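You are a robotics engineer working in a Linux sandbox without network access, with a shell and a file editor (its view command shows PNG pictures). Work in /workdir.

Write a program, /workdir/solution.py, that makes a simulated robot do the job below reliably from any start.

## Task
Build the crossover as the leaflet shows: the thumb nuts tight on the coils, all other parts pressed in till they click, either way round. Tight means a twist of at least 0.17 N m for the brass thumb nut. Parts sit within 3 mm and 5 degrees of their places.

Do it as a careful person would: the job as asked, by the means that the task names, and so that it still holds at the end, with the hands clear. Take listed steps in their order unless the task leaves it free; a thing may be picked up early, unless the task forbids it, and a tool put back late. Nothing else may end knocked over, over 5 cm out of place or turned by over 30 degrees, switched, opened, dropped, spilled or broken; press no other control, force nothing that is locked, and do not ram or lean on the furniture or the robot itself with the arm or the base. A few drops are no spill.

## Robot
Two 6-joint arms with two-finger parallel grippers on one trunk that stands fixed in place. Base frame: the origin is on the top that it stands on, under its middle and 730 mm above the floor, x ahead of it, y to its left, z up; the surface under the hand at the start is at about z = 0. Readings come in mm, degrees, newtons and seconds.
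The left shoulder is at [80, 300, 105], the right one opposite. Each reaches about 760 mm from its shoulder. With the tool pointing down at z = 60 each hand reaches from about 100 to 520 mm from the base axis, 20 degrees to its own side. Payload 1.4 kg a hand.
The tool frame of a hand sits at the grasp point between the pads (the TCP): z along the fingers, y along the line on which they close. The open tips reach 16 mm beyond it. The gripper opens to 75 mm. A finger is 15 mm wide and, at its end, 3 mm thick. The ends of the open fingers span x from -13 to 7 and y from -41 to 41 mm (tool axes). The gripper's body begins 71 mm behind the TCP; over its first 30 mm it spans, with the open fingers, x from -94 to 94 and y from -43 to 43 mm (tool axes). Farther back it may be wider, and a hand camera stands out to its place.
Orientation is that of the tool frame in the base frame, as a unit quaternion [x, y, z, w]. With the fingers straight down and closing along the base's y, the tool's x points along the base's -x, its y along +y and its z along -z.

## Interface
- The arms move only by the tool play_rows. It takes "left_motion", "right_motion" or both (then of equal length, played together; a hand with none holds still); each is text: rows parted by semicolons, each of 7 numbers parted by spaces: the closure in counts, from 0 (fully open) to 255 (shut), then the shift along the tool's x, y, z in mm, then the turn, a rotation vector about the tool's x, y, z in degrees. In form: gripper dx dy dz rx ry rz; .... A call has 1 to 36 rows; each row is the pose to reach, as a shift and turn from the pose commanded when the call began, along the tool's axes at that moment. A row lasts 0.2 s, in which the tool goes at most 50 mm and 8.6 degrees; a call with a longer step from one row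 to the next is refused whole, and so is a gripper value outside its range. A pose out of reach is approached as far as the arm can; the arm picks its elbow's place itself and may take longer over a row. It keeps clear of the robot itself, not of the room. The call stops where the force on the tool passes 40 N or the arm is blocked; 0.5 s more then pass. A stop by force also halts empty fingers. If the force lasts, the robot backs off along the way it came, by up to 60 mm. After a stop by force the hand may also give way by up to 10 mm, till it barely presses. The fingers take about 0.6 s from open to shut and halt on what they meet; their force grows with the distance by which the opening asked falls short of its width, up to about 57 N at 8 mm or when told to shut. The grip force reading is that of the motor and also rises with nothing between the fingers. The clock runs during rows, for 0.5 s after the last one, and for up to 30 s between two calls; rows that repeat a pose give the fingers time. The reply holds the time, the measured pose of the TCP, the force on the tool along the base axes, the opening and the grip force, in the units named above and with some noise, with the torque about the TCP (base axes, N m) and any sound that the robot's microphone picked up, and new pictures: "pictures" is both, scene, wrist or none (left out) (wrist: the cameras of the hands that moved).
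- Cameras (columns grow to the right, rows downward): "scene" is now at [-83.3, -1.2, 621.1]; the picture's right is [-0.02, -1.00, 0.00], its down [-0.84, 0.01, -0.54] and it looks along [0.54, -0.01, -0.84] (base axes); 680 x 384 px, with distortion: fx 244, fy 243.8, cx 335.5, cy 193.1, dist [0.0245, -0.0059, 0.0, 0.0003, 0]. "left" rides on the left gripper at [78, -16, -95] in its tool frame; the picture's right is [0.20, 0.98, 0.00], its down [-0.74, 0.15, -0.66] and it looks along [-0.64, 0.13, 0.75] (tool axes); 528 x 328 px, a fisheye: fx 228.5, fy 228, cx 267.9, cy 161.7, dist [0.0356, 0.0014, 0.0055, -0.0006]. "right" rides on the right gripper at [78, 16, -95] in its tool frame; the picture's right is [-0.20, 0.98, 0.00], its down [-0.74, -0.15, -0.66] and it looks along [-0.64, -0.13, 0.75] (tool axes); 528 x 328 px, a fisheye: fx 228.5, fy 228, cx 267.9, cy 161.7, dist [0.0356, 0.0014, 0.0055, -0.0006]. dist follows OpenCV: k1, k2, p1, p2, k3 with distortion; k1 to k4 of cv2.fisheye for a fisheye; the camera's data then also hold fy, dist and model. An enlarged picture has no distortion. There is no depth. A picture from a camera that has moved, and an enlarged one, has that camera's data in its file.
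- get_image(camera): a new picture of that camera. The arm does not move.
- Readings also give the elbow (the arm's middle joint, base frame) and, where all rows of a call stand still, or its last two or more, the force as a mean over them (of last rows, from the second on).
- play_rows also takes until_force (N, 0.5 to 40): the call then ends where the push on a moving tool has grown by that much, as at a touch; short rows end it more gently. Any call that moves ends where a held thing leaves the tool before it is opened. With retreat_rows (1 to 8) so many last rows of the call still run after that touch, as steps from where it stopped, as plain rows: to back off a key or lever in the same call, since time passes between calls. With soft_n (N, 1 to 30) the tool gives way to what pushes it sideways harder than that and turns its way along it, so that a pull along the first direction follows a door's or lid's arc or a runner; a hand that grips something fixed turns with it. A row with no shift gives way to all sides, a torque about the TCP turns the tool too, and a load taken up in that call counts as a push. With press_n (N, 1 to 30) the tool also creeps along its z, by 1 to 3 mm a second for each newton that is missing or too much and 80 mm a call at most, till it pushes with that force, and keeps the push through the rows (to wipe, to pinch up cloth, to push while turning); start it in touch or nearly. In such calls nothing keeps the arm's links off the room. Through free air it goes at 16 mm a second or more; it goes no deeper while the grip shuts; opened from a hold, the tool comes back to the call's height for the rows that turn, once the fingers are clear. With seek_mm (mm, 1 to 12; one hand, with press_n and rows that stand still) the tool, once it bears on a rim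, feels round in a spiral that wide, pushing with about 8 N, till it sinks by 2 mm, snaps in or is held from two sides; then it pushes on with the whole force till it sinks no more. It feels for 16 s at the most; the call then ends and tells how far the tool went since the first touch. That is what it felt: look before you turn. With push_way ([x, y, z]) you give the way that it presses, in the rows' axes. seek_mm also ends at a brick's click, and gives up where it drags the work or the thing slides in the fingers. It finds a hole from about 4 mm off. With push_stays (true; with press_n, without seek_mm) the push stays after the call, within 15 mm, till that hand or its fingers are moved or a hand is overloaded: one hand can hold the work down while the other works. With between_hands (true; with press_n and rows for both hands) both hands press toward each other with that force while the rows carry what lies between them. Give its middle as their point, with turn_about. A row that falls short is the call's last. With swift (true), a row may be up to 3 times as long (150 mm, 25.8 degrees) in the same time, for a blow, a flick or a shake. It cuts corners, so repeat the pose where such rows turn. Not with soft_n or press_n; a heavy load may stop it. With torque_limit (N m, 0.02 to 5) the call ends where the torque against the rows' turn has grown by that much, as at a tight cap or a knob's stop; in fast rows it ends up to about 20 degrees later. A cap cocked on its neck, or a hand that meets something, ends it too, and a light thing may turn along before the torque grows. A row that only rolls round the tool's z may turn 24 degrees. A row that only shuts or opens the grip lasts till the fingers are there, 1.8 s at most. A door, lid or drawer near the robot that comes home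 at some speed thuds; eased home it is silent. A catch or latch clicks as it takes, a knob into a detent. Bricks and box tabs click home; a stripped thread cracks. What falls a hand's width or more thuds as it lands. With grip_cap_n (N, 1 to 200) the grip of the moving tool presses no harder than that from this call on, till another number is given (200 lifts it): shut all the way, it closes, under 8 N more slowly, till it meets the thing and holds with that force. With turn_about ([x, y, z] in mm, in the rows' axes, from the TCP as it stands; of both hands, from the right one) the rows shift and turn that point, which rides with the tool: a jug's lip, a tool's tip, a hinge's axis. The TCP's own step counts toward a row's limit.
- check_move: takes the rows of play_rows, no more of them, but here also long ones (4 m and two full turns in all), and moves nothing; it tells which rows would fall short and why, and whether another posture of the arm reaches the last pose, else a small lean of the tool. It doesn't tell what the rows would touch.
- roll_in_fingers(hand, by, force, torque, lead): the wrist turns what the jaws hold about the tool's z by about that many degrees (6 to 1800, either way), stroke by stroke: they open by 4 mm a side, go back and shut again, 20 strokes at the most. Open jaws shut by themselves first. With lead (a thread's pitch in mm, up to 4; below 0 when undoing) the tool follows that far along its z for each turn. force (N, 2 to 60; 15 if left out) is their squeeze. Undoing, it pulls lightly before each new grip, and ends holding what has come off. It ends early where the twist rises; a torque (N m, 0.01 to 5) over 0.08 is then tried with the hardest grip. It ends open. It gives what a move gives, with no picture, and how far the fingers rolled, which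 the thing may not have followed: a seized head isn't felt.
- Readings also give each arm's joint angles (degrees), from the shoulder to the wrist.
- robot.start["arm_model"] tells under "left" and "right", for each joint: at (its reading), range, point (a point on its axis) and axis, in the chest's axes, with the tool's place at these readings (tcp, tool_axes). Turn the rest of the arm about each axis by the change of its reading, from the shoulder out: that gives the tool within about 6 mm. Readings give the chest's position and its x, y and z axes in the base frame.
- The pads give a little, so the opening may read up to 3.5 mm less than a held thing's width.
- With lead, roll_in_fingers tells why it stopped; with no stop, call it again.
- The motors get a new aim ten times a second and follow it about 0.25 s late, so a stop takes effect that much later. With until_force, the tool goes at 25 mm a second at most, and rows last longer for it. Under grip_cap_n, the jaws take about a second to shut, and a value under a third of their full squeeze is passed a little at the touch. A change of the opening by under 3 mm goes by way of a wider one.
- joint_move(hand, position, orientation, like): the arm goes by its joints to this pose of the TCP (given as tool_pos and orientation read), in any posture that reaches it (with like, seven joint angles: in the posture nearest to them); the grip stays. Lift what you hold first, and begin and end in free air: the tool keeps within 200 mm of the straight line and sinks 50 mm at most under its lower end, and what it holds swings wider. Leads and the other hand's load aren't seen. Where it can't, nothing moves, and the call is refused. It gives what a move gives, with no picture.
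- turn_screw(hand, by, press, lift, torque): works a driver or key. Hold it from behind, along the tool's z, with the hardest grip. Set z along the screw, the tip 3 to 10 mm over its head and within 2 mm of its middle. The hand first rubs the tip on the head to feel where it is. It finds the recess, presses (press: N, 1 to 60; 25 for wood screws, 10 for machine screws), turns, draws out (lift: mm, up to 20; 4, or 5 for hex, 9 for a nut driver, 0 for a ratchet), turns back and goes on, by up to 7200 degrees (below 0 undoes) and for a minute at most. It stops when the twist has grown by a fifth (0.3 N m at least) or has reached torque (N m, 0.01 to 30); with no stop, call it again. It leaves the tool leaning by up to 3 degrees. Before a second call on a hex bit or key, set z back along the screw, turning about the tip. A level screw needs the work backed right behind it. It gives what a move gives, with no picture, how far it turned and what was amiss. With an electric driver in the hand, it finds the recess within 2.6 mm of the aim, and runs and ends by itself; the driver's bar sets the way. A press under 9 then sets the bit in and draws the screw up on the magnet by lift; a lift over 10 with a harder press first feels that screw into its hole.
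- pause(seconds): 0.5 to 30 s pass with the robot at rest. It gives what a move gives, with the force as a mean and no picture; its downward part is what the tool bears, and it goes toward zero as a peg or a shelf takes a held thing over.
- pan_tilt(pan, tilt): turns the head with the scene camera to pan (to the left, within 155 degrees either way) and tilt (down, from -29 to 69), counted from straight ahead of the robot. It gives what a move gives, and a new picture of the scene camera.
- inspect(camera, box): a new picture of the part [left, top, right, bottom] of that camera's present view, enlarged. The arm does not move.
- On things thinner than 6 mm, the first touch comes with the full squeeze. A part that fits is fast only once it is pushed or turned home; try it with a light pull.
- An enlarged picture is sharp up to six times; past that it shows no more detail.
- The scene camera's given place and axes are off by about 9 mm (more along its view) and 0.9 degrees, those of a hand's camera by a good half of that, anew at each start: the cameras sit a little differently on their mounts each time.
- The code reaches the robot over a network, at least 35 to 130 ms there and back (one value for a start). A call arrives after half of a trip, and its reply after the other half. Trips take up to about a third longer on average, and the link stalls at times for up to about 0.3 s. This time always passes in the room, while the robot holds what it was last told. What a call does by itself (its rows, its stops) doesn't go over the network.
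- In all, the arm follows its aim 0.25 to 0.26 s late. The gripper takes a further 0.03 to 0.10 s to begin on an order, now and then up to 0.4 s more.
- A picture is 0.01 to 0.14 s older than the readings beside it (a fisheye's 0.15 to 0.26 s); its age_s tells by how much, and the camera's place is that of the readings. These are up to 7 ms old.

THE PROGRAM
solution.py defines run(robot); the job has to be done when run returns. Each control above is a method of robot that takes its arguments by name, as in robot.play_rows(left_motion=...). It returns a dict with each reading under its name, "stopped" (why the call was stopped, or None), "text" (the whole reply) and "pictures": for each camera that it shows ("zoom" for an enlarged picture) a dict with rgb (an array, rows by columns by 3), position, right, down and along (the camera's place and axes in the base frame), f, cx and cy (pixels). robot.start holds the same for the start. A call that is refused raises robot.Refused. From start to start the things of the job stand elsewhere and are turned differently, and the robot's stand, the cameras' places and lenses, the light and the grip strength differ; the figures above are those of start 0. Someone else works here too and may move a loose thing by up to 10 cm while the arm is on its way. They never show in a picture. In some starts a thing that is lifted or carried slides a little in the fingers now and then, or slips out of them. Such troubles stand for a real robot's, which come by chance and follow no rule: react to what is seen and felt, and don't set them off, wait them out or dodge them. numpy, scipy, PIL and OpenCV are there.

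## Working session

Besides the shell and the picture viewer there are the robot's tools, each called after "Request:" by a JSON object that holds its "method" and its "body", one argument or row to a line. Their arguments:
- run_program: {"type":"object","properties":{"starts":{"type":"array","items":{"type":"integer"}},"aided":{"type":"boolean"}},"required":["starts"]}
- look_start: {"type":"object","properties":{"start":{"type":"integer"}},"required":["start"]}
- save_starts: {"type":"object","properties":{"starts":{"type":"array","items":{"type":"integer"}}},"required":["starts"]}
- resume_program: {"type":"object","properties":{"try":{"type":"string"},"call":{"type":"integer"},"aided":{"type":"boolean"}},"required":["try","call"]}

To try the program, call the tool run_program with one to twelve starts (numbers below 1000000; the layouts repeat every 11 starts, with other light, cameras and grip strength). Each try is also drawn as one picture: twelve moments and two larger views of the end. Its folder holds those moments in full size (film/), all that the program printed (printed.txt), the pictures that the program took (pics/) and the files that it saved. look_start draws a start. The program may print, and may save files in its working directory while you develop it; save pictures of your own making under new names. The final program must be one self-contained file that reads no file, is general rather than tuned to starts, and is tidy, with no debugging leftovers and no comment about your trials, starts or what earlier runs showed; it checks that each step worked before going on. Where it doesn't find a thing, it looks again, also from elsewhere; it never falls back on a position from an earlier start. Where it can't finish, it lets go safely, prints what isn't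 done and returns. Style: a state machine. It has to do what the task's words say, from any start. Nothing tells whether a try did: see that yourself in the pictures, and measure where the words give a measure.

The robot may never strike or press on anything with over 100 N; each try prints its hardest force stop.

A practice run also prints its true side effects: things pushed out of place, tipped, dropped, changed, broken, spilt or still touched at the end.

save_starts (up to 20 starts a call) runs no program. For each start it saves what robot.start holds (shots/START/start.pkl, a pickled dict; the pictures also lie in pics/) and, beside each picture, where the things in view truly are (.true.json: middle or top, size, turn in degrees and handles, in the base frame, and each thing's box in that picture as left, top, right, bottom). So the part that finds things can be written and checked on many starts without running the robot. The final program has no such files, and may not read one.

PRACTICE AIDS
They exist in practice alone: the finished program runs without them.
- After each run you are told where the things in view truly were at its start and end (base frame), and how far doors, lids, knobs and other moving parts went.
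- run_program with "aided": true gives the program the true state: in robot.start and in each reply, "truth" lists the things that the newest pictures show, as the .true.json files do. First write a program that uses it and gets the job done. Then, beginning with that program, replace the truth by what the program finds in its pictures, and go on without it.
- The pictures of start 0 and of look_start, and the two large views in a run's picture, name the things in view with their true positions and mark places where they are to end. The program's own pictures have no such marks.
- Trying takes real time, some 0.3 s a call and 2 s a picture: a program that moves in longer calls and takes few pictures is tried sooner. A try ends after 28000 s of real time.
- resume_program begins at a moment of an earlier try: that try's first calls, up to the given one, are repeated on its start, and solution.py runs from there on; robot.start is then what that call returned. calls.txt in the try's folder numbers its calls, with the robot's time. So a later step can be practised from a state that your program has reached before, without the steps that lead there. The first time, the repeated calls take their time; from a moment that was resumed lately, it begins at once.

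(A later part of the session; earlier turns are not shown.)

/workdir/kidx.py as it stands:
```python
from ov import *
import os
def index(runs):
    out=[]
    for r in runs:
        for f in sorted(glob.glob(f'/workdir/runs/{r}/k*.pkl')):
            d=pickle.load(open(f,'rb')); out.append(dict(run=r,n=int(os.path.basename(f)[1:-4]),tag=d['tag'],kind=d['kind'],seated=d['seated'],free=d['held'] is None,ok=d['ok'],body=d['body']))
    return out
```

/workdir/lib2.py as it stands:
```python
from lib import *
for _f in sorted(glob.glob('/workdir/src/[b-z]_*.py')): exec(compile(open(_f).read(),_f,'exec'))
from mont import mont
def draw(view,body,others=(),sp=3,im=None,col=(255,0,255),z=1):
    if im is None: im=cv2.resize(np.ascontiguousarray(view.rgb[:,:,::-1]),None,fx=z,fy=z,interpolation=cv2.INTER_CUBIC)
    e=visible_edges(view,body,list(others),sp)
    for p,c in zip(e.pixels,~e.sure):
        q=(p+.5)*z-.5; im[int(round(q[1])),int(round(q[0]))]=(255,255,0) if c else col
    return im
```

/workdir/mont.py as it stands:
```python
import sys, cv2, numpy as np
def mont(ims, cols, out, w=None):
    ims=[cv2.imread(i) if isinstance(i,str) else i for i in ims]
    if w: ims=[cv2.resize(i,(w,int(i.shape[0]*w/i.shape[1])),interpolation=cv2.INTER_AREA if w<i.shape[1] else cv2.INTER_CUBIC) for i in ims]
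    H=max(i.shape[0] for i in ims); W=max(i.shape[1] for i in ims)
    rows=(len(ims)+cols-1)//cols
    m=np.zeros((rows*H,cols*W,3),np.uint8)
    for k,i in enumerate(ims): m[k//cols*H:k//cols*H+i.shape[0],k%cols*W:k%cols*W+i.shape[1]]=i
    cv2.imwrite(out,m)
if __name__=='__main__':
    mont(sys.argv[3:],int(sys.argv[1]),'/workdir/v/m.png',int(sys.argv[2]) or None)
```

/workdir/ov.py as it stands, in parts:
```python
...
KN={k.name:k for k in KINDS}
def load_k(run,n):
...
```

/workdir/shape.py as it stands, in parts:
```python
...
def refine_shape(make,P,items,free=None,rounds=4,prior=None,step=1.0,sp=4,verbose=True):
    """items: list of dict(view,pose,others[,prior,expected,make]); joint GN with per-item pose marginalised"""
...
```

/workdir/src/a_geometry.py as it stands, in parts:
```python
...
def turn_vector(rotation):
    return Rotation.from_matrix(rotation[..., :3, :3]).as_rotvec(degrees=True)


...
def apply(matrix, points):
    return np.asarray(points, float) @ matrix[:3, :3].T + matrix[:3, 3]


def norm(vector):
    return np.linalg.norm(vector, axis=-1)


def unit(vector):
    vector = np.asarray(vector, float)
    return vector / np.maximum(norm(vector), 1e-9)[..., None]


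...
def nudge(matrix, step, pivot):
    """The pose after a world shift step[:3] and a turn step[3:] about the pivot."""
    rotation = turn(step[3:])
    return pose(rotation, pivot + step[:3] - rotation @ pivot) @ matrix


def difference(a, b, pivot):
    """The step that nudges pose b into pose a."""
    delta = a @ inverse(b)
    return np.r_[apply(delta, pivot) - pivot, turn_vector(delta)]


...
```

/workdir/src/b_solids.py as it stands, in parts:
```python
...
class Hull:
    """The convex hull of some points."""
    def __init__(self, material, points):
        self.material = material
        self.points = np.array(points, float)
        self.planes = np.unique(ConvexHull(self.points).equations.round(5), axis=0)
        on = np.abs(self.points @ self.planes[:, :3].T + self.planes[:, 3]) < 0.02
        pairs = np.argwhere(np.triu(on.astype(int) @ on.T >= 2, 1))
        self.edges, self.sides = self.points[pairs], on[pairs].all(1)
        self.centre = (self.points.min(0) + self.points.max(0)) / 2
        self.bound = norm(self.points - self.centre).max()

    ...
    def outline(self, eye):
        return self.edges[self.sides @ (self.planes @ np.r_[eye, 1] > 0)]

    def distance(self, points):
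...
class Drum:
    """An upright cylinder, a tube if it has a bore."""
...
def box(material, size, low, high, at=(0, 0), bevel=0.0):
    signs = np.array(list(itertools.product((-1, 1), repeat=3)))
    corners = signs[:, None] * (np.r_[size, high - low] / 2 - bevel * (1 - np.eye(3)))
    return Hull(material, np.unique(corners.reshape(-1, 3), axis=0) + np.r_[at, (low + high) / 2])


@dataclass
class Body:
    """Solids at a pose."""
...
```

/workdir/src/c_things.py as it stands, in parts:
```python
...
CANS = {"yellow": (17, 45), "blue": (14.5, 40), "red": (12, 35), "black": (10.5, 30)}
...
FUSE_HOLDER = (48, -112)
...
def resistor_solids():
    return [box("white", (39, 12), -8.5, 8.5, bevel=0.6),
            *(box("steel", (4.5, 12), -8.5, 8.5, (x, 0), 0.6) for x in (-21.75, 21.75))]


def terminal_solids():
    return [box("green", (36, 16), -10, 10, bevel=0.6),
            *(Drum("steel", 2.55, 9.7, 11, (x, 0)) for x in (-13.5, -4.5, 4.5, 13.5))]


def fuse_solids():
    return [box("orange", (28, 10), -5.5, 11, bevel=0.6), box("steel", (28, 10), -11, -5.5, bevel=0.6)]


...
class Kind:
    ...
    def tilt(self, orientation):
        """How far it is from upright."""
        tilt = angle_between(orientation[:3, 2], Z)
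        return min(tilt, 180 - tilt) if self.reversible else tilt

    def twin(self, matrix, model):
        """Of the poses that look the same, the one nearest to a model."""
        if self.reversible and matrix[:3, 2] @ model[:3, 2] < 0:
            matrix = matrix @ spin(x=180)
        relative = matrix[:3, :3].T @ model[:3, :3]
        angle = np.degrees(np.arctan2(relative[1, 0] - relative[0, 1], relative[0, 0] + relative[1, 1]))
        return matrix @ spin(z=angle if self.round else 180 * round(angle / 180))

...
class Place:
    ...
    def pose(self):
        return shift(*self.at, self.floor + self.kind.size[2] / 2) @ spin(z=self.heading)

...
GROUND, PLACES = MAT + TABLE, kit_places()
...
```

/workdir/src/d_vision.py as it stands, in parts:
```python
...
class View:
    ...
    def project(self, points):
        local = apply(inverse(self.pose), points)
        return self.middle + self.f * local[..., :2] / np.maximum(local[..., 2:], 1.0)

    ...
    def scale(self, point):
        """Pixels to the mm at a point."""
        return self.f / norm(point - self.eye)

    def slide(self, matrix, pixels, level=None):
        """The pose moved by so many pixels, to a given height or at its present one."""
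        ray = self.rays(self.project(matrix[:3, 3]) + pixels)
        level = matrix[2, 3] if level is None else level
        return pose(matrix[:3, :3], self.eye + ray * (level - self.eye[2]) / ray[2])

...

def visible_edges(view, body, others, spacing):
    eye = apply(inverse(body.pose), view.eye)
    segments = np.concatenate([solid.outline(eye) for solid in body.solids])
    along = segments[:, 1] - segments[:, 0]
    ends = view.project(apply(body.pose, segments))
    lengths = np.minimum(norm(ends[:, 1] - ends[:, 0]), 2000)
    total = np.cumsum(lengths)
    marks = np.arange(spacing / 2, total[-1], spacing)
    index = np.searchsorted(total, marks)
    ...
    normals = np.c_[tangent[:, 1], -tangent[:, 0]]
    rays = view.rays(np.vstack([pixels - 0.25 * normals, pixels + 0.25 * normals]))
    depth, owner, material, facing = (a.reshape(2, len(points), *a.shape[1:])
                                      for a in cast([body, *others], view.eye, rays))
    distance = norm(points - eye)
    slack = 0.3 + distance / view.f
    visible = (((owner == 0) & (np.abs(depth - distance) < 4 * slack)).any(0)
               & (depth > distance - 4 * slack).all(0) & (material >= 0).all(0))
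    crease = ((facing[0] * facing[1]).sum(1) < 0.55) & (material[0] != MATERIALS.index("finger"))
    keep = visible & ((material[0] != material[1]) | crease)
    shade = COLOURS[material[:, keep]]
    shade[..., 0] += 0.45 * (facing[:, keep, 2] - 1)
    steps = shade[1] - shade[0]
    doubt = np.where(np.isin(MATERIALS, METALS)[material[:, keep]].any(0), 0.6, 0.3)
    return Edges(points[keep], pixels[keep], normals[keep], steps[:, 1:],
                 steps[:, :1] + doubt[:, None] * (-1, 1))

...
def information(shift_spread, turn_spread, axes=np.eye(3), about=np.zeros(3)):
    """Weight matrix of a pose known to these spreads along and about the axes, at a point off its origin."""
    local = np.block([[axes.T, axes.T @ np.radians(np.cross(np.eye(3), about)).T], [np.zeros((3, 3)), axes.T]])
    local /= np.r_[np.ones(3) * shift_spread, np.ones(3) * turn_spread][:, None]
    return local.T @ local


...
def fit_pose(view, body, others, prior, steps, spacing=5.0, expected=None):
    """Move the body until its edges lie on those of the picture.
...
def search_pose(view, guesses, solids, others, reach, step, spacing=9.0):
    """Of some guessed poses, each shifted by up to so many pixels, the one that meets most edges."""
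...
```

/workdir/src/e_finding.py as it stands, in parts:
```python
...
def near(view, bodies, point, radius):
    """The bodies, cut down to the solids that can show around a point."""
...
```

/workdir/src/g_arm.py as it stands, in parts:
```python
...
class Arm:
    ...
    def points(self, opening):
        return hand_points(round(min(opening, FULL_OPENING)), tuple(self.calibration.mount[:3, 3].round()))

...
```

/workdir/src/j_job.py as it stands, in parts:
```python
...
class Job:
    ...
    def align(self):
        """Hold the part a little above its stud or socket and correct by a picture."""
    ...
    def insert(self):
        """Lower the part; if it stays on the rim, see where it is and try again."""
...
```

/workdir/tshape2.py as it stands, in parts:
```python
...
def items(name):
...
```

```bash
cd /workdir; export OMP_NUM_THREADS=1; python - <<'E'
import re
s=open('src/c_things.py').read()
s=s.replace('''    return [box("white", (39, 12), -8.5, 8.5, bevel=0.6),
            *(box("steel", (4.5, 12), -8.5, 8.5, (x, 0), 0.6) for x in (-21.75, 21.75))]''','''    return [box("white", (38.6, 12), -8.5, 8.5, bevel=1.1),
            *(box("steel", (4.7, 12), -8.5, 8.5, (x, 0), 1.0) for x in (-21.65, 21.65))]''')
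s=s.replace('''    return [box("green", (36, 16), -10, 10, bevel=0.6),
            *(Drum("steel", 2.55, 9.7, 11, (x, 0))''','''    return [box("green", (36, 16), -10, 10, bevel=1.0),
            *(Drum("steel", 2.5, 10, 11.3, (x, 0))''')
s=s.replace('''[box("orange", (28, 10), -5.5, 11, bevel=0.6), box("steel", (28, 10), -11, -5.5, bevel=0.6)]''','''[box("orange", (27.4, 9.4), -5.1, 11, bevel=0.95), box("steel", (28, 10), -11, -5.1, bevel=0.9)]''')
open('src/c_things.py','w').write(s)
s=open('src/d_vision.py').read()
s=s.replace(".sum(1) < 0.55) & (material[0]",".sum(1) < CREASE) & (material[0]").replace("def visible_edges","CREASE = 0.55\n\n\ndef visible_edges")
open('src/d_vision.py','w').write(s)
E
cat > tcrease.py <<'E'
from tshape2 import *
import lib2
for name in ('fuse','terminal','resistor','nut','capacitor','coil'):
    it=items(name)
    for cr in (0.55,0.8):
        lib2.CREASE=cr; R=[]
        for i in it:
            v=i['view']; k=i['kind']; sc=v.scale(i['pose'][:3,3]); steps=np.maximum(sc*np.array([.7,.45,.25,.15]),.8)
            ref=fit_pose(v,Body(k.solids,i['pose']),i['others'],information((5,5,.05),(.05,.05,5)),steps,.7*sc)
            f=fit_pose(v,Body(k.solids,ref.pose),i['others'],information(3,6),steps,.7*sc)
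            ray=unit(ref.pose[:3,3]-v.eye); side=unit(np.cross(ray,Z)); d=difference(f.pose,ref.pose,ref.pose[:3,3])
            R.append([ref.support,f.support,d[:3]@ray,d[3:]@side,d[3:]@np.cross(Z,side),sc])
        R=np.array(R); print(name,cr,len(R),'mean',R.mean(0),'rms',np.sqrt((R[:,2:5]**2).mean(0)),'max',np.abs(R[:,2:5]).max(0),'minsup',R[:,0].min().round(2))
        if name in('nut','capacitor','coil'): break
E
python tcrease.py
```

```text
fuse 0.55 26 mean [0.8  0.81 0.14 3.89 0.4  7.36] rms [3.7  8.57 1.78] max [11.14 24.57  4.5 ] minsup 0.56
fuse 0.8 26 mean [ 0.79  0.8  -0.89  1.99 -0.17  7.36] rms [2.7  3.51 1.19] max [9.12 8.73 2.64] minsup 0.64
terminal 0.55 7 mean [ 0.83  0.86 -0.12  0.45  0.66  5.57] rms [0.72 0.76 0.99] max [1.31 1.8  1.84] minsup 0.72
terminal 0.8 7 mean [ 0.82  0.79 -2.51 -0.96  0.23  5.57] rms [4.62 1.82 1.07] max [10.56  3.85  1.53] minsup 0.71
resistor 0.55 8 mean [ 0.8   0.81 -0.71  5.13  1.05  5.5 ] rms [1.86 5.96 1.39] max [3.91 8.75 2.77] minsup 0.63
resistor 0.8 8 mean [ 0.82  0.8  -4.04 -2.63 -1.33  5.5 ] rms [5.23 3.21 1.94] max [9.12 5.37 3.51] minsup 0.63
nut 0.55 10 mean [0.66 0.65 1.1  0.57 0.42 5.36] rms [1.57 2.   0.77] max [3.06 2.79 1.3 ] minsup 0.59
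capacitor 0.55 9 mean [ 0.78  0.86 -4.    0.87 -0.37  5.06] rms [4.41 2.54 0.78] max [7.7  5.12 2.06] minsup 0.64
coil 0.55 12 mean [ 0.71  0.85 -1.32  0.79  0.27  5.69] rms [1.48 1.23 0.59] max [2.61 3.74 1.91] minsup 0.19
```

```bash
cd /workdir; grep -l seek_mm runs/*/solution.py; for r in $(grep -l seek_mm runs/*/solution.py | xargs -n1 dirname); do echo == $r; grep -h -i -e seek -e spiral -e "felt" $r/printed.txt $r/*.txt 2>/dev/null | sort -u | cut -c1-330 | head -6; done
```

```text
runs/011_start0/solution.py
runs/012_start0/solution.py
runs/017_start0/solution.py
runs/018_start0/solution.py
runs/018_start11/solution.py
runs/018_start22/solution.py
runs/018_start33/solution.py
runs/018_start6/solution.py
runs/019_start0/solution.py
runs/019_start11/solution.py
runs/019_start22/solution.py
runs/019_start33/solution.py
runs/019_start6/solution.py
== runs/011_start0
seek 20.8 [400.0, 79.4, 46.8] [ -0.12   1.05 -39.88] F [-2.3, 2.5, -1.8] w 46.1 54.0 stopped in row 10 (left hand): it sank and bears again, or is held from two sides; the commanded pose is now the measured one
== runs/012_start0
seek 54.8 [404.0, 77.0, 79.4] [ -0.47  -1.05 -39.62] F [-3.1, 1.2, 8.3] w 23.7 56.9 None
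== runs/017_start0
seek 126.1 [401.3, -47.9, 52.4] [-3.7  -5.36 90.4 ] F [-1.2, -2.6, 8.9] w 8.9 56.9 None
seek 14.4 [314.6, -3.0, 49.7] [ 1.95 -0.34 -0.11] F [0.3, 0.4, -1.9] w 11.0 57.1 stopped in row 10 (right hand): it sank and bears again, or is held from two sides; the commanded pose is now the measured one
seek 52.0 [319.3, 49.2, 49.8] [ 1.99 -4.09 39.9 ] F [1.6, 1.4, 10.3] w 0.0 43.7 None
seek 88.3 [358.8, -69.3, 67.9] [ 1.72 -1.6   0.34] F [2.4, 1.9, 10.0] w 15.0 57.1 None
== runs/018_start0
seek 116.2 [318.3, 30.8, 62.5] [ -2.01  -2.68 109.45] F [0.1, 2.1, 9.2] w 20.3 56.9 None
seek 29.4 [316.8, 0.5, 53.8] [ 3.1   0.11 -1.95] F [-0.1, -0.2, 8.8] w 11.0 57.2 None
seek 50.2 [352.9, -70.4, 52.8] [ 1.6   0.46 -2.63] F [-2.7, -3.5, -1.4] w 15.0 57.2 stopped in row 10 (right hand): it sank and bears again, or is held from two sides; the commanded pose is now the measured one
seek 84.0 [404.5, -46.6, 54.3] [-2.28 -3.17 87.62] F [2.1, 3.5, 10.7] w 9.0 57.0 None
== runs/018_start11
seek 27.7 [315.8, -0.3, 54.3] [ 2.63 -0.57 -2.29] F [1.4, 0.5, 9.3] w 11.1 57.0 None
seek 59.9 [359.5, -68.6, 55.8] [ 1.03 -1.15 -1.49] F [0.5, 0.0, 8.3] w 14.8 57.1 None
seek 81.0 [401.5, -49.1, 48.9] [-1.27 -1.14 89.35] F [0.2, 0.3, -1.7] w 9.0 57.0 stopped in row 10 (right hand): it sank and bears again, or is held from two sides; the commanded pose is now the measured one
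seek 98.8 [316.0, 27.4, 56.2] [ -1.34  -1.75 110.1 ] F [0.7, 0.7, 1.0] w 20.7 57.6 stopped in row 10 (right hand): it sank and bears again, or is held from two sides; the commanded pose is now the measured one
== runs/018_start22
seek 14.8 [314.9, -2.7, 49.1] [ 2.52  0.11 -1.83] F [0.7, -0.9, -1.5] w 10.7 56.5 stopped in row 10 (right hand): it sank and bears again, or is held from two sides; the commanded pose is now the measured one
seek 31.9 [354.5, -70.3, 50.4] [ 1.83  0.8  -2.06] F [0.6, 1.1, 0.2] w 14.9 57.1 stopped in row 10 (right hand): it sank and bears again, or is held from two sides; the commanded pose is now the measured one
seek 52.5 [399.6, -48.5, 49.9] [-1.27 -2.16 89.18] F [-0.7, -1.2, -2.1] w 9.1 56.8 stopped in row 10 (right hand): it sank and bears again, or is held from two sides; the commanded pose is now the measured one
seek 75.3 [316.6, 26.8, 53.8] [ -0.54  -0.67 110.11] F [-0.2, -0.7, -1.9] w 20.7 57.0 stopped in row 10 (right hand): it sank and bears again, or is held from two sides; the commanded pose is now the measured one
== runs/018_start33
seek 17.2 [400.6, 78.8, 45.5] [ -0.7   -0.58 -39.77] F [0.7, -1.0, -0.5] w 46.3 55.3 stopped in row 10 (left hand): it sank and bears again, or is held from two sides; the commanded pose is now the measured one
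== runs/018_start6
== runs/019_start0
== runs/019_start11
== runs/019_start22
== runs/019_start33
seek 24.6 [400.8, 79.1, 46.1] [ -0.12   2.46 -40.13] F [-0.9, -1.7, -1.1] w 46.0 54.7 stopped in row 10 (left hand): it sank and bears again, or is held from two sides; the commanded pose is now the measured one
== runs/019_start6
seek 30.6 [320.4, -40.0, 54.8] [ 26.08 -31.01  88.89] F [-1.6, -0.9, 8.8] w 47.0 52.4 None
```

```bash
cd /workdir; sed -n '426,440p;918,932p' runs/024_start3/log.txt | sed -e 's/  */ /g' | cut -c1-250; grep -n -B6 "can't be fitted" runs/024_start0/log.txt | grep -e plan -e held -e carry | sed -e 's/  */ /g' | cut -c1-200; grep "plan small" runs/024_start0/log.txt | sed -e 's/  */ /g'; grep -h "size cue" runs/024*/log.txt runs/021*/log.txt | sort | sed -e 's/  */ /g' | cut -c10-60 | grep -v fuse | paste - - -
```

```text
 plan fuse [ 63. -228. -2. 2. 0. 0.] right 28 43.0 [ 63. -230. 14. 8. -7. 90.] cost 5.6 True [ 48. -112. 11. 0. 0. 90.]
[grasp] t=389 real=861 call=267
 near 0.95 0.94 firm [-3.35 -0.58 3.72] slid [-1.91 -0.13 1.58] [-0.34 -4.02 -0.1 ] #108
 held [0.07 0.76 0. ] [ 0. 0.01 -0.02]
[carry] t=404 real=876 call=275
 carry 0.15577602993267353
 travel right share 0 spare 2.0
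[align] t=407 real=880 call=276
 register 0.91 1704 [ 1.3 0.16 1.05 0.25 -0.01 0.02] #109
 near 0.7 0.8 firm [-1.73 -0.41 2.44] slid [-1.63 0.09 5.45] [ -0.06 -31.39 -0.42] SLID #110
 held [ 0.07 0.46 -2.74] [ 0.22 -31.39 0.2 ]
 offset [7.6 2.25] height 20.9
TROUBLE a pose is out of reach
[recover] t=407 real=883 call=277
 travel right share 0 spare 21.0
 plan fuse [ 62. -230. -2. 2. 0. -1.] right 28 43.0 [ 62. -233. 14. 7. -7. 89.] cost 8.6 True [ 48. -112. 11. 0. 0. 90.]
[grasp] t=868 real=1936 call=608
 near 0.95 0.95 firm [-3.66 -0.63 3.79] slid [-3.73 -0.51 4.59] [-0.18 30.67 -0.06] #240
 held [0.13 0.97 0. ] [ 0. 0.02 -0.02]
[carry] t=880 real=1949 call=615
 carry 0.15571023909854373
 travel right share 0 spare 2.0
[align] t=883 real=1954 call=616
 register 0.9 1653 [1.11 0.05 1.03 0.16 0.14 0.46] #241
 near 0.72 0.82 firm [-2.35 -0.4 3.16] slid [-3.03 -0.55 7.23] [ 0.45 -31.09 -0.06] SLID #242
 held [ 0.02 0.11 -2.59] [ -0.13 -31.09 -0.25]
 offset [7.07 1.48] height 20.6
TROUBLE a pose is out of reach
[stop] t=883 real=1957 call=617
 travel right share 0 spare 21.0
84- plan small coil [-161. 243. 1. -0. -0. -21.] left 38 53.0 [-162. 245. 12. -9. -14. -66.] cost 3.4 True [ 40. -60. 11. 0. 0. 0.]
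87- held [-0.49 0.91 -0. ] [-0.1 -0.12 -0. ]
88-[carry] t=102 real=183 call=51
89- carry inf
104- plan small coil [-99. 299. 0. 0. -1. 2.] left 38 53.0 [-103. 300. 11. -1. -16. -12.] cost 3.4 True [ 40. -60. 11. 0. 0. 0.]
107- held [ 0.29 0.09 -0. ] [-0.01 -0.05 0. ]
108-[carry] t=146 real=261 call=75
109- carry inf
124- plan small coil [-102. 298. 0. -0. -0. -4.] left 38 53.0 [-99. 295. 16. 6. 14. -48.] cost 3.4 True [ 40. -60. 11. 0. 0. 0.]
127- held [ 0.09 -0.24 -0. ] [-0.02 -0.08 -0. ]
128-[carry] t=188 real=334 call=99
129- carry inf
 plan small coil [-161. 242. -0. 1. -0. -21.] left 38 53.0 [-163. 245. 11. -8. -13. -66.] cost 3.2 True [ 40. -60. 11. 0. 0. 0.]
 plan small coil [-161. 243. 1. -0. -0. -21.] left 38 53.0 [-162. 245. 12. -9. -14. -66.] cost 3.4 True [ 40. -60. 11. 0. 0. 0.]
 plan small coil [-100. 299. -1. 1. -1. 3.] left 38 53.0 [-103. 299. 10. -1. -16. -13.] cost 3.3 True [ 40. -60. 11. 0. 0. 0.]
 plan small coil [-99. 299. 0. 0. -1. 2.] left 38 53.0 [-103. 300. 11. -1. -16. -12.] cost 3.4 True [ 40. -60. 11. 0. 0. 0.]
 plan small coil [-101. 299. -1. 1. -1. -4.] left 38 53.0 [-99. 295. 14. 10. 13. -63.] cost 3.5 True [ 40. -60. 11. 0. 0. 0.]
 plan small coil [-102. 298. 0. -0. -0. -4.] left 38 53.0 [-99. 295. 16. 6. 14. -48.] cost 3.4 True [ 40. -60. 11. 0. 0. 0.]
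 plan small coil [-101. 300. -1. 1. -1. -8.] left 38 53.0 [-100. 294. 9. 23. 25. -80.] cost 5.5 True [ 40. -60. 11. 0. 0. 0.]
 plan small coil [-101. 299. 0. 0. -0. -8.] left 38 53.0 [-100. 295. 16. 11. 12. -82.] cost 3.6 True [ 40. -60. 11. 0. 0. 0.]
 black capacitor [-0.59 0.35 -1.61]	 black capacitor [-0.68 0.35 1.57]	 large coil [-0.43 0.41 0.81]
 red capacitor [-0.27 -1. 2.27]	 red capacitor [-0.9 -1.26 1.96]	 red capacitor [-3.34 -2.56 3.54]
 red capacitor [0.92 0.22 1.76]	 resistor [ 0.12 -1.49 -3.17]	 resistor [-1.58 1.22 3.75]
 small coil [-0.14 0.05 1.99]	 small coil [-0.39 0.35 1.93]	 small coil [-0.77 0.02 0.98]
 small coil [-1.11 1.77 2.81]	 terminal block [ 0.88 -0.09 -1.79]	 terminal block [-0.05 -0.03 -0.24]
 terminal block [0.2 0.17 1.48]	 thumb nut [-0.16 0.15 0.45]	 thumb nut [-0.36 0.24 1.17]
 yellow capacitor [ 0.11 0.15 -0.73]		
```

```bash
cd /workdir; export OMP_NUM_THREADS=1; cat > tslid.py <<'E'
from kidx import *
import lib2
RUNS=[r for r in sorted(os.listdir('runs')) if r[:3] in ('021','024')]
I=[i for i in index(RUNS) if i['tag']=='held' and not i['free']]
rng=np.random.default_rng(0); by={}
for i in I:
    k=KN[i['kind']]
    if k.tilt(i['body'])<4: by.setdefault(i['kind'].split()[-1],[]).append(i)
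lib2.CREASE=float(sys.argv[1]); OUT=[]
for name,L in by.items():
    L=[L[j] for j in np.unique(np.linspace(0,len(L)-1,12).astype(int))]
    for i in L:
        d=load_k(i['run'],i['n']); v=d['view']; k=KN[i['kind']]; b=i['body']; axes=d['tool'][:3,:3]
        up=b[:3,2]*np.sign(b[2,2]); b=pose(align(up,Z)@b[:3,:3],b[:3,3])
        oth=near(v,[*d['fixed'],*d['P'],d['fing']],b[:3,3],2.5*k.bound); sc=v.scale(b[:3,3]); steps=np.maximum(sc*np.array([.7,.45,.25,.15]),.8)
        ref=fit_pose(v,Body(k.solids,b),oth,information(1.,.05,axes),steps,.7*sc).pose
        ref=v.slide(ref,0,b[2,3])
        for sl,pit in ((0,0),(rng.uniform(2,7),0),(rng.uniform(0,4),rng.choice([-1,1])*rng.uniform(6,20))):
            ex=nudge(ref,np.r_[0,0,sl,pit*axes[:,1]],ref[:3,3]); c=ex[:3,3]; fits=[]
            for ps in ((0,),(-24,-16,-8,8,16,24)):
                g=search_pose(v,[nudge(ex,np.r_[0,0,0,p*axes[:,1]],c) for p in ps],k.solids,oth,11*sc,.6*sc,1.5*sc)
                fits.append(fit_pose(v,Body(k.solids,g),oth,information(1.,.05 if len(ps)==1 else (.5,6,.5),axes),steps,.7*sc))
            fits.insert(0,fit_pose(v,Body(k.solids,ex),oth,information(1.,.05,axes),steps,.7*sc))
            row=[]
            for f in fits:
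                p=v.slide(f.pose,0,ref[2,3]); dd=difference(p,ref,ref[:3,3]); row.append([f.support,f.evidence/sc,norm(dd[:3]),dd[3:]@axes[:,1]])
            OUT.append((name,sl,pit,np.array(row)))
pickle.dump(OUT,open(f'/tmp/slid{sys.argv[1]}.pkl','wb'))
E
python tslid.py 0.55 & python tslid.py 0.8; wait; cat > tslid2.py <<'E'
import pickle,numpy as np
np.set_printoptions(precision=2,suppress=True,linewidth=200)
for cr in ('0.55','0.8'):
    O=pickle.load(open(f'/tmp/slid{cr}.pkl','rb'))
    for name in dict.fromkeys(o[0] for o in O):
        if cr=='0.8' and name not in('fuse','block','resistor'): continue
        A=np.array([o[3] for o in O if o[0]==name and o[1]==0]); B=np.array([o[3] for o in O if o[0]==name and o[1]>0 and o[2]==0]); C=np.array([o[3] for o in O if o[0]==name and o[2]!=0]); pit=np.array([o[2] for o in O if o[0]==name and o[2]!=0])
        print(cr,name,len(A),'still: sup min/mean',A[:,0,0].min().round(2),A[:,0,0].mean().round(2),'ev',A[:,0,1].mean().round(),'gain sup',(A[:,2,0]-A[:,0,0]).max().round(2),'ev',(A[:,2,1]-A[:,0,1]).max().round(1),'shifted err',A[:,1,2].max().round(1),B[:,1,2].max().round(1))
        print('    pitched',pit.round(),'\n    evgain',(C[:,2,1]-C[:,:2,1].max(1)).round(),'\n    err',C[:,2,3].round())
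E
python tslid2.py
```

```text
0.55 resistor 12 still: sup min/mean 0.69 0.75 ev 32.0 gain sup 0.06 ev 0.2 shifted err 0.0 0.0
    pitched [ -6. -14.  17.   6. -14.   6.  15.  20.  11.  13.  19.  11.] 
    evgain [-10.  22.  29.  26.  31.  13.  32.  15.  18.  -5.  33.  12.] 
    err [16. -0. -1. -8.  0. -6.  0. -6. -6. 21. -0. -6.]
0.55 block 12 still: sup min/mean 0.71 0.79 ev 49.0 gain sup 0.04 ev 4.5 shifted err 0.1 0.1
    pitched [ 18.  -7. -18.  -8.   7.  -7.   9.   7. -19. -15. -17. -17.] 
    evgain [37. 55. 78. 43. 34. 46. 48. 39. 91. 62. 74. 48.] 
    err [-1.  1. -1. -1. -1. -0. -0. -0.  0. -1. -1.  0.]
0.55 fuse 12 still: sup min/mean 0.56 0.75 ev 20.0 gain sup 0.14 ev 10.1 shifted err 0.3 0.6
    pitched [ 19.  19. -20.  20.  -9. -10.  -7.   6. -13.  18. -20.  -9.] 
    evgain [15.  9.  9.  6.  6.  6. 11. -0. 10.  9. -1.  5.] 
    err [-1. -6. -1. -2.  0. -1. -2. -0. -3. -4. -0. -5.]
0.55 coil 12 still: sup min/mean 0.7 0.78 ev 85.0 gain sup 0.12 ev 23.0 shifted err 0.0 0.0
    pitched [-10. -17. -17. -11.  -8.   7.   6.  15.   8.  11. -17.  18.] 
    evgain [184. 193. 199. 170. 152.  52.  89. 122.  93. 190. 210. 125.] 
    err [-1. -0.  0. -0.  1. -1. -1. -1. -0.  0. -0. -0.]
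0.55 nut 11 still: sup min/mean 0.49 0.61 ev 17.0 gain sup 0.07 ev 7.1 shifted err 0.1 0.1
    pitched [ 20. -18.  19.   9.  -8.  14.  13.  14.  14.  15.  19.] 
    evgain [23. 17. 33. 15. 19. 27. 38. 34. 31. 31. 29.] 
    err [ 2. -4. -3. -2.  1.  1.  1.  2.  2.  2.  3.]
0.55 capacitor 12 still: sup min/mean 0.58 0.74 ev 23.0 gain sup 0.01 ev 11.9 shifted err 0.1 0.4
    pitched [ 16.  16. -18. -19.   7.   8. -16.   7.  17.  19. -17.  -7.] 
    evgain [ 2.  0. 46. 22. 24. 19. 22. 16.  7. 25. 46. 16.] 
    err [19. 23.  2.  2.  2.  1.  6. -5.  5. -6.  3.  2.]
0.8 resistor 12 still: sup min/mean 0.59 0.72 ev 48.0 gain sup 0.25 ev 11.7 shifted err 0.0 0.0
    pitched [ -6. -14.  17.   6. -14.   6.  15.  20.  11.  13.  19.  11.] 
    evgain [15. 48. 54. 43. 33. 35. 57. 65. 43. 28. 68. 47.] 
    err [1. 1. 0. 1. 1. 0. 1. 0. 0. 1. 0. 1.]
0.8 block 12 still: sup min/mean 0.71 0.79 ev 58.0 gain sup 0.02 ev 4.4 shifted err 0.0 0.1
    pitched [ 18.  -7. -18.  -8.   7.  -7.   9.   7. -19. -15. -17. -17.] 
    evgain [60. 68. 94. 33. 51. 65. 51. 22. 68. 75. 97. 55.] 
    err [-0.  2. -0. -0. -0.  0.  2.  0.  0. -1. -0.  1.]
0.8 fuse 12 still: sup min/mean 0.56 0.75 ev 19.0 gain sup 0.15 ev 15.9 shifted err 0.1 0.1
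    pitched [ 19.  19. -20.  20.  -9. -10.  -7.   6. -13.  18. -20.  -9.] 
    evgain [28. 17. 22. 18. 12. 12.  9.  6. 20. 22. 20.  8.] 
    err [-2. -4. -2.  1. -1. -1. -6. -2. -2. -4. -0. -6.]
```

```bash
cd /workdir; for f in runs/024*/log.txt runs/021*/log.txt; do awk '/  plan /{k=$2} /  entered/{e=$2; c=$NF; if(c=="True") printf "%s CLICK %s; ",k,e} /  depth/{ if (!(k=="fuse" && $2<2.2)) printf "%s %s %s %s; ", k,$2,$3,($2>=2.5?"IN":"")} /pressed/{printf "p%s:%s%s ",$2,$3,($NF=="True"?"*":"")}' $f; echo; done
```

```text
small 9.6 11.9 IN; thumb 0.9 -0.8 ; thumb 4.6 6.2 IN; terminal 2.9 1.6 IN; p12:2.8 p19:1.5 p25:-3.7 p30:-4.7 terminal CLICK -5.4; fuse 2.3 1.0 ; fuse 2.8 0.6 IN; p12:0.9* 
resistor -3.6 -2.1 ; resistor -2.0 -0.1 ; resistor CLICK -5.5; terminal CLICK -7.2; fuse 2.5 0.7 IN; fuse 2.3 -0.1 ; fuse 2.2 -0.2 ; fuse 2.2 1.0 ; fuse 2.2 0.6 ; fuse 2.2 0.1 ; 
resistor CLICK -7.2; terminal 1.7 1.4 ; terminal CLICK -6.7; fuse 2.7 1.9 IN; p12:-0.5* black -7.3 -6.6 ; black 0.3 1.0 ; black -0.1 0.0 ; black -0.8 0.4 ; black -0.9 0.1 ; black -0.4 0.1 ; black -1.1 0.0 ; black -0.5 -0.3 ; black -1.0 -0.1 ; black 0.4 0.4 ; black -0.2 -0.1 ; black 0.2 0.0 ; black 2.6 3.9 IN; p12:-2.8* 
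large 1.0 0.0 ; large 0.8 0.0 ; large 10.1 10.0 IN; thumb 4.8 5.2 IN; red 10.3 9.5 IN; p12:-4.1 p19:-4.3 p25:-6.3 p30:-8.4 red CLICK -7.5; yellow 3.7 3.6 IN; p12:0.5 p19:-4.3* 

p14:-2.7* terminal CLICK -4.3; 
```

```bash
cd /workdir; export OMP_NUM_THREADS=1; sed -i 's/^CREASE = 0.55/CREASE = 0.8/' src/d_vision.py; cat > /tmp/a.py <<'E'
from kidx import *
for run in ('024_start3','024_start0','024_start5'):
  I=[i for i in index([run]) if i['tag']=='held' and i['kind']=='fuse']
  for i in I[:22]:
    d=load_k(i['run'],i['n']); v=d['view']; k=KN['fuse']; b=i['body']; axes=d['tool'][:3,:3]
    if norm(b[:2,3]-FUSE_HOLDER)>8 or b[2,3]>23: continue
    oth=near(v,[*d['fixed'],*d['P'],d['fing']],b[:3,3],2.5*k.bound); sc=v.scale(b[:3,3]); steps=np.maximum(sc*np.array([.7,.45,.25,.15]),.8)
    f=fit_pose(v,Body(k.solids,b),oth,information(1.,(.5,6,.5),axes),steps,.7*sc)
    p=v.slide(f.pose,0,11 if i['seated'] or i['free'] else 17); foot=apply(p,(0,0,-11))
    print(run,i['n'],'S' if i['seated'] or i['free'] else ' ',round(f.support,2),'foot',foot[:2]-FUSE_HOLDER,'rot',turn_vector(k.twin(p,PLACES[10].pose)@inverse(PLACES[10].pose)),'ray',unit(b[:3,3]-v.eye),'z',f.pose[2,3].round(1))
E
PYTHONPATH=. python /tmp/a.py; sed -n '/plan red capacitor .-126. -21/,/\[done/p' runs/024_start9/log.txt | grep -v -e travel -e register -e found -e overview -e "^\[" | sed -e 's/  */ /g' | cut -c1-170 | head -60
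```

```text
 plan red capacitor [-126. -210. 5. -0. -0. 90.] right 24 39.0 [-126. -210. 17. -0. -0. 90.] cost 0.6 True [-37. 3. 18. 0. 0. 0.]
 size cue red capacitor [-0.9 -1.26 1.96]
 seen 0.9 0.99 [53.79 31.51 1.64] tilt 2.2
 plan red capacitor [ -72. -178. 7. 1. -2. 90.] right 24 39.0 [ -72. -179. 18. 1. -2. 90.] cost 0.7 True [-37. 3. 18. 0. 0. 0.]
 size cue red capacitor [-0.27 -1. 2.27]
 seen 0.96 0.99 [-0.16 -1.41 -0.09] tilt 0.1
 plan red capacitor [ -72. -180. 7. 0. 0. 90.] right 24 39.0 [ -72. -180. 18. 0. 0. 90.] cost 0.9 True [-37. 3. 18. 0. 0. 0.]
 near 0.85 0.79 firm [-0.61 0.09 -0.05] slid [ 1.86 0.84 -3.36] [ 1.54 -4.71 0.09] #66
 held [-0.08 0.64 -0. ] [-0. -0.01 -0. ]
 carry 0.04923587183884452
 near 0.87 0.73 firm [ 1.45 0.37 -1.3 ] slid [ 4.84 1.41 -3.84] [-2.81 8.17 0.3 ] #68
 held [-0. -0.01 -1. ] [-0.01 0. -0. ]
 offset [ 2.38 -0.48] height 22.5
 near 0.61 0.77 firm [ 5.6 1.36 -6.66] slid [ 3.97 0.89 -3.94] [-1.48 7.46 0.16] SLID #70
 held [ 0.04 0.07 -2.45] [-3.34 -6.83 -0.15]
 offset [ 1.78 -0.97] height 11.4
 near 0.76 0.65 firm [ 1.17 0.33 -3.27] slid [ 0.41 0.21 -3.8 ] [ 1.43 -8.16 -0.12] #72
 held [-0.02 -0.04 1.16] [0.03 0.04 0. ]
 offset [-0.48 0.41] height 16.9
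 entered -9.5 offset [-0.4 -0.25] False
 near 0.82 0.79 firm [ 1.92 0.41 -2.73] slid [ 0.52 0.56 -2.59] [-0.05 -8.19 -0.05] #74
 held [ 0.03 0.05 -0.28] [ 0.02 0.05 -0. ]
 depth 10.3 9.5 offset [ 0.49 -0.49]
 pressed 12 -4.1 offset [-0.09 -0.96] False
 pressed 19 -4.3 offset [-0.61 -1.42] False
 pressed 25 -6.3 offset [-2.1 -2.84] False
 pressed 30 -8.4 offset [-1.87 -4.22] False
 eased -2.0 offset [ 1.17 -0.78]
 near 0.81 0.77 firm [ 1.74 0.41 -2.91] slid [ 0.52 0.64 -2.97] [-0.23 -8.23 -0.03] #76
 held [ 0.98 -0.51 1.45] [ 0.03 0.04 -0. ]
 SEATED red capacitor held error [-0.98 0.51 -1.45] off [ 1.69 -1. ]
 near 0.86 0.87 firm [ 1.12 0.08 -2.8 ] slid [ 1.48 0.12 -3.04] [-0.08 0.87 -1.77] #78
 home [ 0.1 0.19 0.93 0.02 -0.04 -0. ] False
 near 0.75 0.68 firm [-0.62 1.25 -0.27] slid [-1.31 1.51 -0.27] [-0.43 -6.08 -0.04] #80
 held [-0.62 -1.2 0.68] [-0.01 0. -0. ]
 ! {'heard': 'snap'}
 entered -7.5 offset [-0.34 -0.11] True
 eased -0.6 offset [-0.18 -0.16]
 near 0.77 0.69 firm [ 0.05 -0.01 -0.06] slid [-1.5 0.2 0.62] [-0.07 -8.4 0. ] #82
 held [ 0.12 -0.03 0.14] [ 0.03 -0.01 0. ]
 SEATED red capacitor held error [-0.12 0.03 -0.14] off [-0.07 -0.41]
 near 0.85 0.85 firm [ 1.25 0.13 -1.73] slid [ 1.59 0.15 -2.01] [0.46 0.6 1.36] #84
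 home [ 0.08 0.16 -0.23 0.02 -0.03 0. ] TrueTraceback (most recent call last):
  File "/tmp/a.py", line 1, in <module>
    from kidx import *
  File "/workdir/kidx.py", line 1, in <module>
    from ov import *
  File "/workdir/ov.py", line 1, in <module>
    from lib2 import *
  File "/workdir/lib2.py", line 1, in <module>
    from lib import *
  File "/workdir/lib.py", line 2, in <module>
    for _f in sorted(glob.glob('/workdir/src/a_*.py')): exec(compile(open(_f).read(),_f,'exec'))
                                                        ~~~~^^^^^^^^^^^^^^^^^^^^^^^^^^^^^^^^^^^^
  File "/workdir/src/a_geometry.py", line 6, in <module>
    import cv2
ModuleNotFoundError: No module named 'cv2'
```

```bash
cd /workdir; export OMP_NUM_THREADS=1; python - <<'E'
s=open('src/b_solids.py').read()
s=s.replace('''        self.edges, self.sides = self.points[pairs], on[pairs].all(1)
''','''        self.edges, self.sides = self.points[pairs], on[pairs].all(1)
        self.sharp = norm(self.sides @ self.planes[:, :3]) < 1.9
''')
s=s.replace('''        return self.edges[self.sides @ (self.planes @ np.r_[eye, 1] > 0)]
''','''        facing = self.sides[:, self.planes @ np.r_[eye, 1] > 0].sum(1)
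        return self.edges[(facing == 1) | (facing > 1) & self.sharp]
''')
s=s.replace('''@dataclass
class Body:''','''def barrel(material, radius, low, high, bevel):
    """An upright cylinder with bevelled rims."""
    profile = (radius - bevel, low), (radius, low + bevel), (radius, high - bevel), (radius - bevel, high)
    return Hull(material, [(r * np.cos(a), r * np.sin(a), z)
                           for r, z in profile for a in np.radians(np.arange(0, 360, 12))])


@dataclass
class Body:''')
open('src/b_solids.py','w').write(s)
E
cp /tmp/a.py ta.py; python ta.py; cat > tshape5.py <<'E'
from tshape2 import *
w=sys.argv[1]
if w=='can':
    def mk(p,c):
        R,H=CANS[c]; return [barrel(c,R+p['dr'],-H/2,H/2+p['dt'],p['b']+p['bs']*(R-13)/10),Drum('steel',p['k']*R/10,H/2+p['dt']+p['h']-.1,H/2+p['dt']+p['h'])]
    P=dict(dr=0,dt=0,b=1.,bs=0,k=4.7,h=.3); it=items('capacitor')
    for i in it: i['arg']=i['kind'].name.split()[0]
else:
    mk=lambda p:[barrel('brass',p['R'],p['a'],p['top'],p['b']),Drum('brass',p['r'],p['c'],p['a']),Drum('brass',p['F'],-9.5,p['c']),Drum('bore',p['bore'],p['top'],p['top']+.02)]
    P=dict(R=12.4,a=-1.5,top=9.4,b=.7,bore=3.3,r=6.3,c=-6.3,F=9); it=items('nut')
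Q=refine_shape(mk,P,it,rounds=7,verbose=False)
print([i.get('arg') for i in it]); print(np.array([i['support'] for i in it])); print(np.array([(i['pose']-i['expected'])[2,3] for i in it]))
ims=[]
for i in it[:10]:
    v=i['view']; c=i['pose'][:3,3]; r=i['kind'].bound+3; z=380/(2*r*v.scale(c)); im=draw(v,Body(mk(Q,i['arg']) if w=='can' else mk(Q),i['pose']),i['others'],2,z=z)
    ims.append(cv2.getRectSubPix(im,(380,380),tuple(float(round(x))+.5 for x in v.project(c)*z)))
mont(ims,5,f'v/m_{w}.png')
E
python tshape5.py can & python tshape5.py nut; wait
```

```text
024_start3 47   0.79 foot [-1.08 -2.04] rot [-1.01  0.31  0.85] ray [ 0.16  0.66 -0.74] z 17.5
024_start3 49   0.73 foot [-0.9  -1.31] rot [-0.54  0.2   0.67] ray [ 0.16  0.66 -0.73] z 15.6
024_start3 51   0.76 foot [-0.85 -1.16] rot [-0.88  0.31  1.13] ray [ 0.15  0.66 -0.74] z 15.9
024_start3 53   0.78 foot [-0.74 -0.64] rot [-0.94 -0.25  0.75] ray [ 0.17  0.66 -0.74] z 16.8
024_start3 55   0.8 foot [-0.9  -1.44] rot [-0.93  0.1   0.71] ray [ 0.16  0.65 -0.74] z 15.3
024_start3 57   0.78 foot [-1.22 -2.03] rot [-1.25  0.72  1.41] ray [ 0.16  0.65 -0.74] z 15.2
024_start3 59   0.79 foot [-1.15 -1.83] rot [-1.34  0.63  1.24] ray [ 0.16  0.65 -0.74] z 15.6
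024_start3 61   0.78 foot [-0.91 -1.39] rot [-0.59  0.42  0.9 ] ray [ 0.15  0.66 -0.74] z 15.4
024_start3 63   0.8 foot [-0.83 -1.03] rot [-0.77 -0.21  0.83] ray [ 0.16  0.66 -0.74] z 16.3
024_start3 65   0.78 foot [-0.69 -0.47] rot [-0.95 -0.14  0.81] ray [ 0.16  0.66 -0.74] z 17.0
024_start3 67   0.79 foot [-0.8  -1.01] rot [-0.67  0.25  0.73] ray [ 0.15  0.66 -0.74] z 16.1
024_start3 69   0.77 foot [-0.83 -1.24] rot [-0.71  0.13  0.51] ray [ 0.16  0.66 -0.74] z 15.8
024_start3 83   0.76 foot [-0.27 -0.57] rot [1.54 0.57 0.25] ray [ 0.12  0.7  -0.71] z 17.1
024_start3 85   0.77 foot [-0.38 -1.11] rot [1.23 0.36 0.11] ray [ 0.12  0.69 -0.71] z 16.5
024_start0 87   0.81 foot [0.44 4.83] rot [0.84 0.48 0.33] ray [ 0.13  0.65 -0.74] z 24.8
024_start0 89   0.8 foot [-0.85 -0.75] rot [1.31 0.44 0.65] ray [ 0.14  0.66 -0.74] z 18.8
024_start0 91   0.82 foot [-0.65 -0.43] rot [5.78 0.86 0.3 ] ray [ 0.14  0.71 -0.69] z 16.5
024_start0 93   0.82 foot [-0.77 -1.28] rot [ 5.83 -0.06 -0.13] ray [ 0.15  0.71 -0.69] z 15.8
024_start0 95   0.81 foot [-1.06 -1.95] rot [5.51 0.75 0.86] ray [ 0.14  0.7  -0.7 ] z 14.8
024_start0 97 S 0.84 foot [-0.23  1.36] rot [ 5.57 -0.01  0.48] ray [ 0.14  0.7  -0.69] z 12.3
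024_start0 99 S 0.81 foot [-0.16  1.46] rot [ 5.17  1.01 -0.13] ray [ 0.15  0.71 -0.69] z 12.4
024_start5 45   0.8 foot [-1.   -1.62] rot [ 0.44  0.21 -0.41] ray [ 0.11  0.77 -0.62] z 18.4
024_start5 47   0.76 foot [ 0. -1.] rot [ 5.01  1.31 -0.17] ray [ 0.09  0.82 -0.56] z 16.9
024_start5 49   0.77 foot [-0.11 -2.11] rot [ 5.02  1.26 -0.69] ray [ 0.1   0.82 -0.56] z 16.0
024_start5 51   0.74 foot [-0.21  2.61] rot [ 4.97  1.24 -0.16] ray [ 0.09  0.82 -0.56] z 17.4
024_start5 53   0.8 foot [-0.23 -3.22] rot [ 5.24  0.84 -0.4 ] ray [ 0.1   0.82 -0.56] z 15.0
024_start5 55 S 0.81 foot [0.28 1.12] rot [ 5.88  1.12 -0.48] ray [ 0.1   0.82 -0.57] z 11.8
024_start5 57 S 0.81 foot [0.12 1.11] rot [4.18 0.66 0.07] ray [ 0.1   0.82 -0.56] z 12.6
{'dr': 0.37, 'dt': -0.35, 'b': 0.5, 'bs': -0.3, 'k': 4.72, 'h': 0.55}
['black', 'black', 'black', 'red', 'red', 'red', 'red', 'red', 'yellow']
[0.83 0.82 0.93 0.93 0.89 0.81 0.92 0.91 0.94]
[ 0.16  0.26 -0.03 -0.03  0.34 -0.81  0.01 -0.04  0.05]
{'R': 12.18, 'a': -1.5, 'top': 9.13, 'b': 0.02, 'bore': 2.27, 'r': 6.3, 'c': -7.78, 'F': 8.8}
[None, None, None, None, None, None, None, None, None, None]
[0.83 0.78 0.9  0.9  0.83 0.75 0.91 0.9  0.9  0.82]
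[-0.32 -0.19  0.03  0.04  0.36 -0.23 -0.02 -0.03 -0.01  0.02]
```

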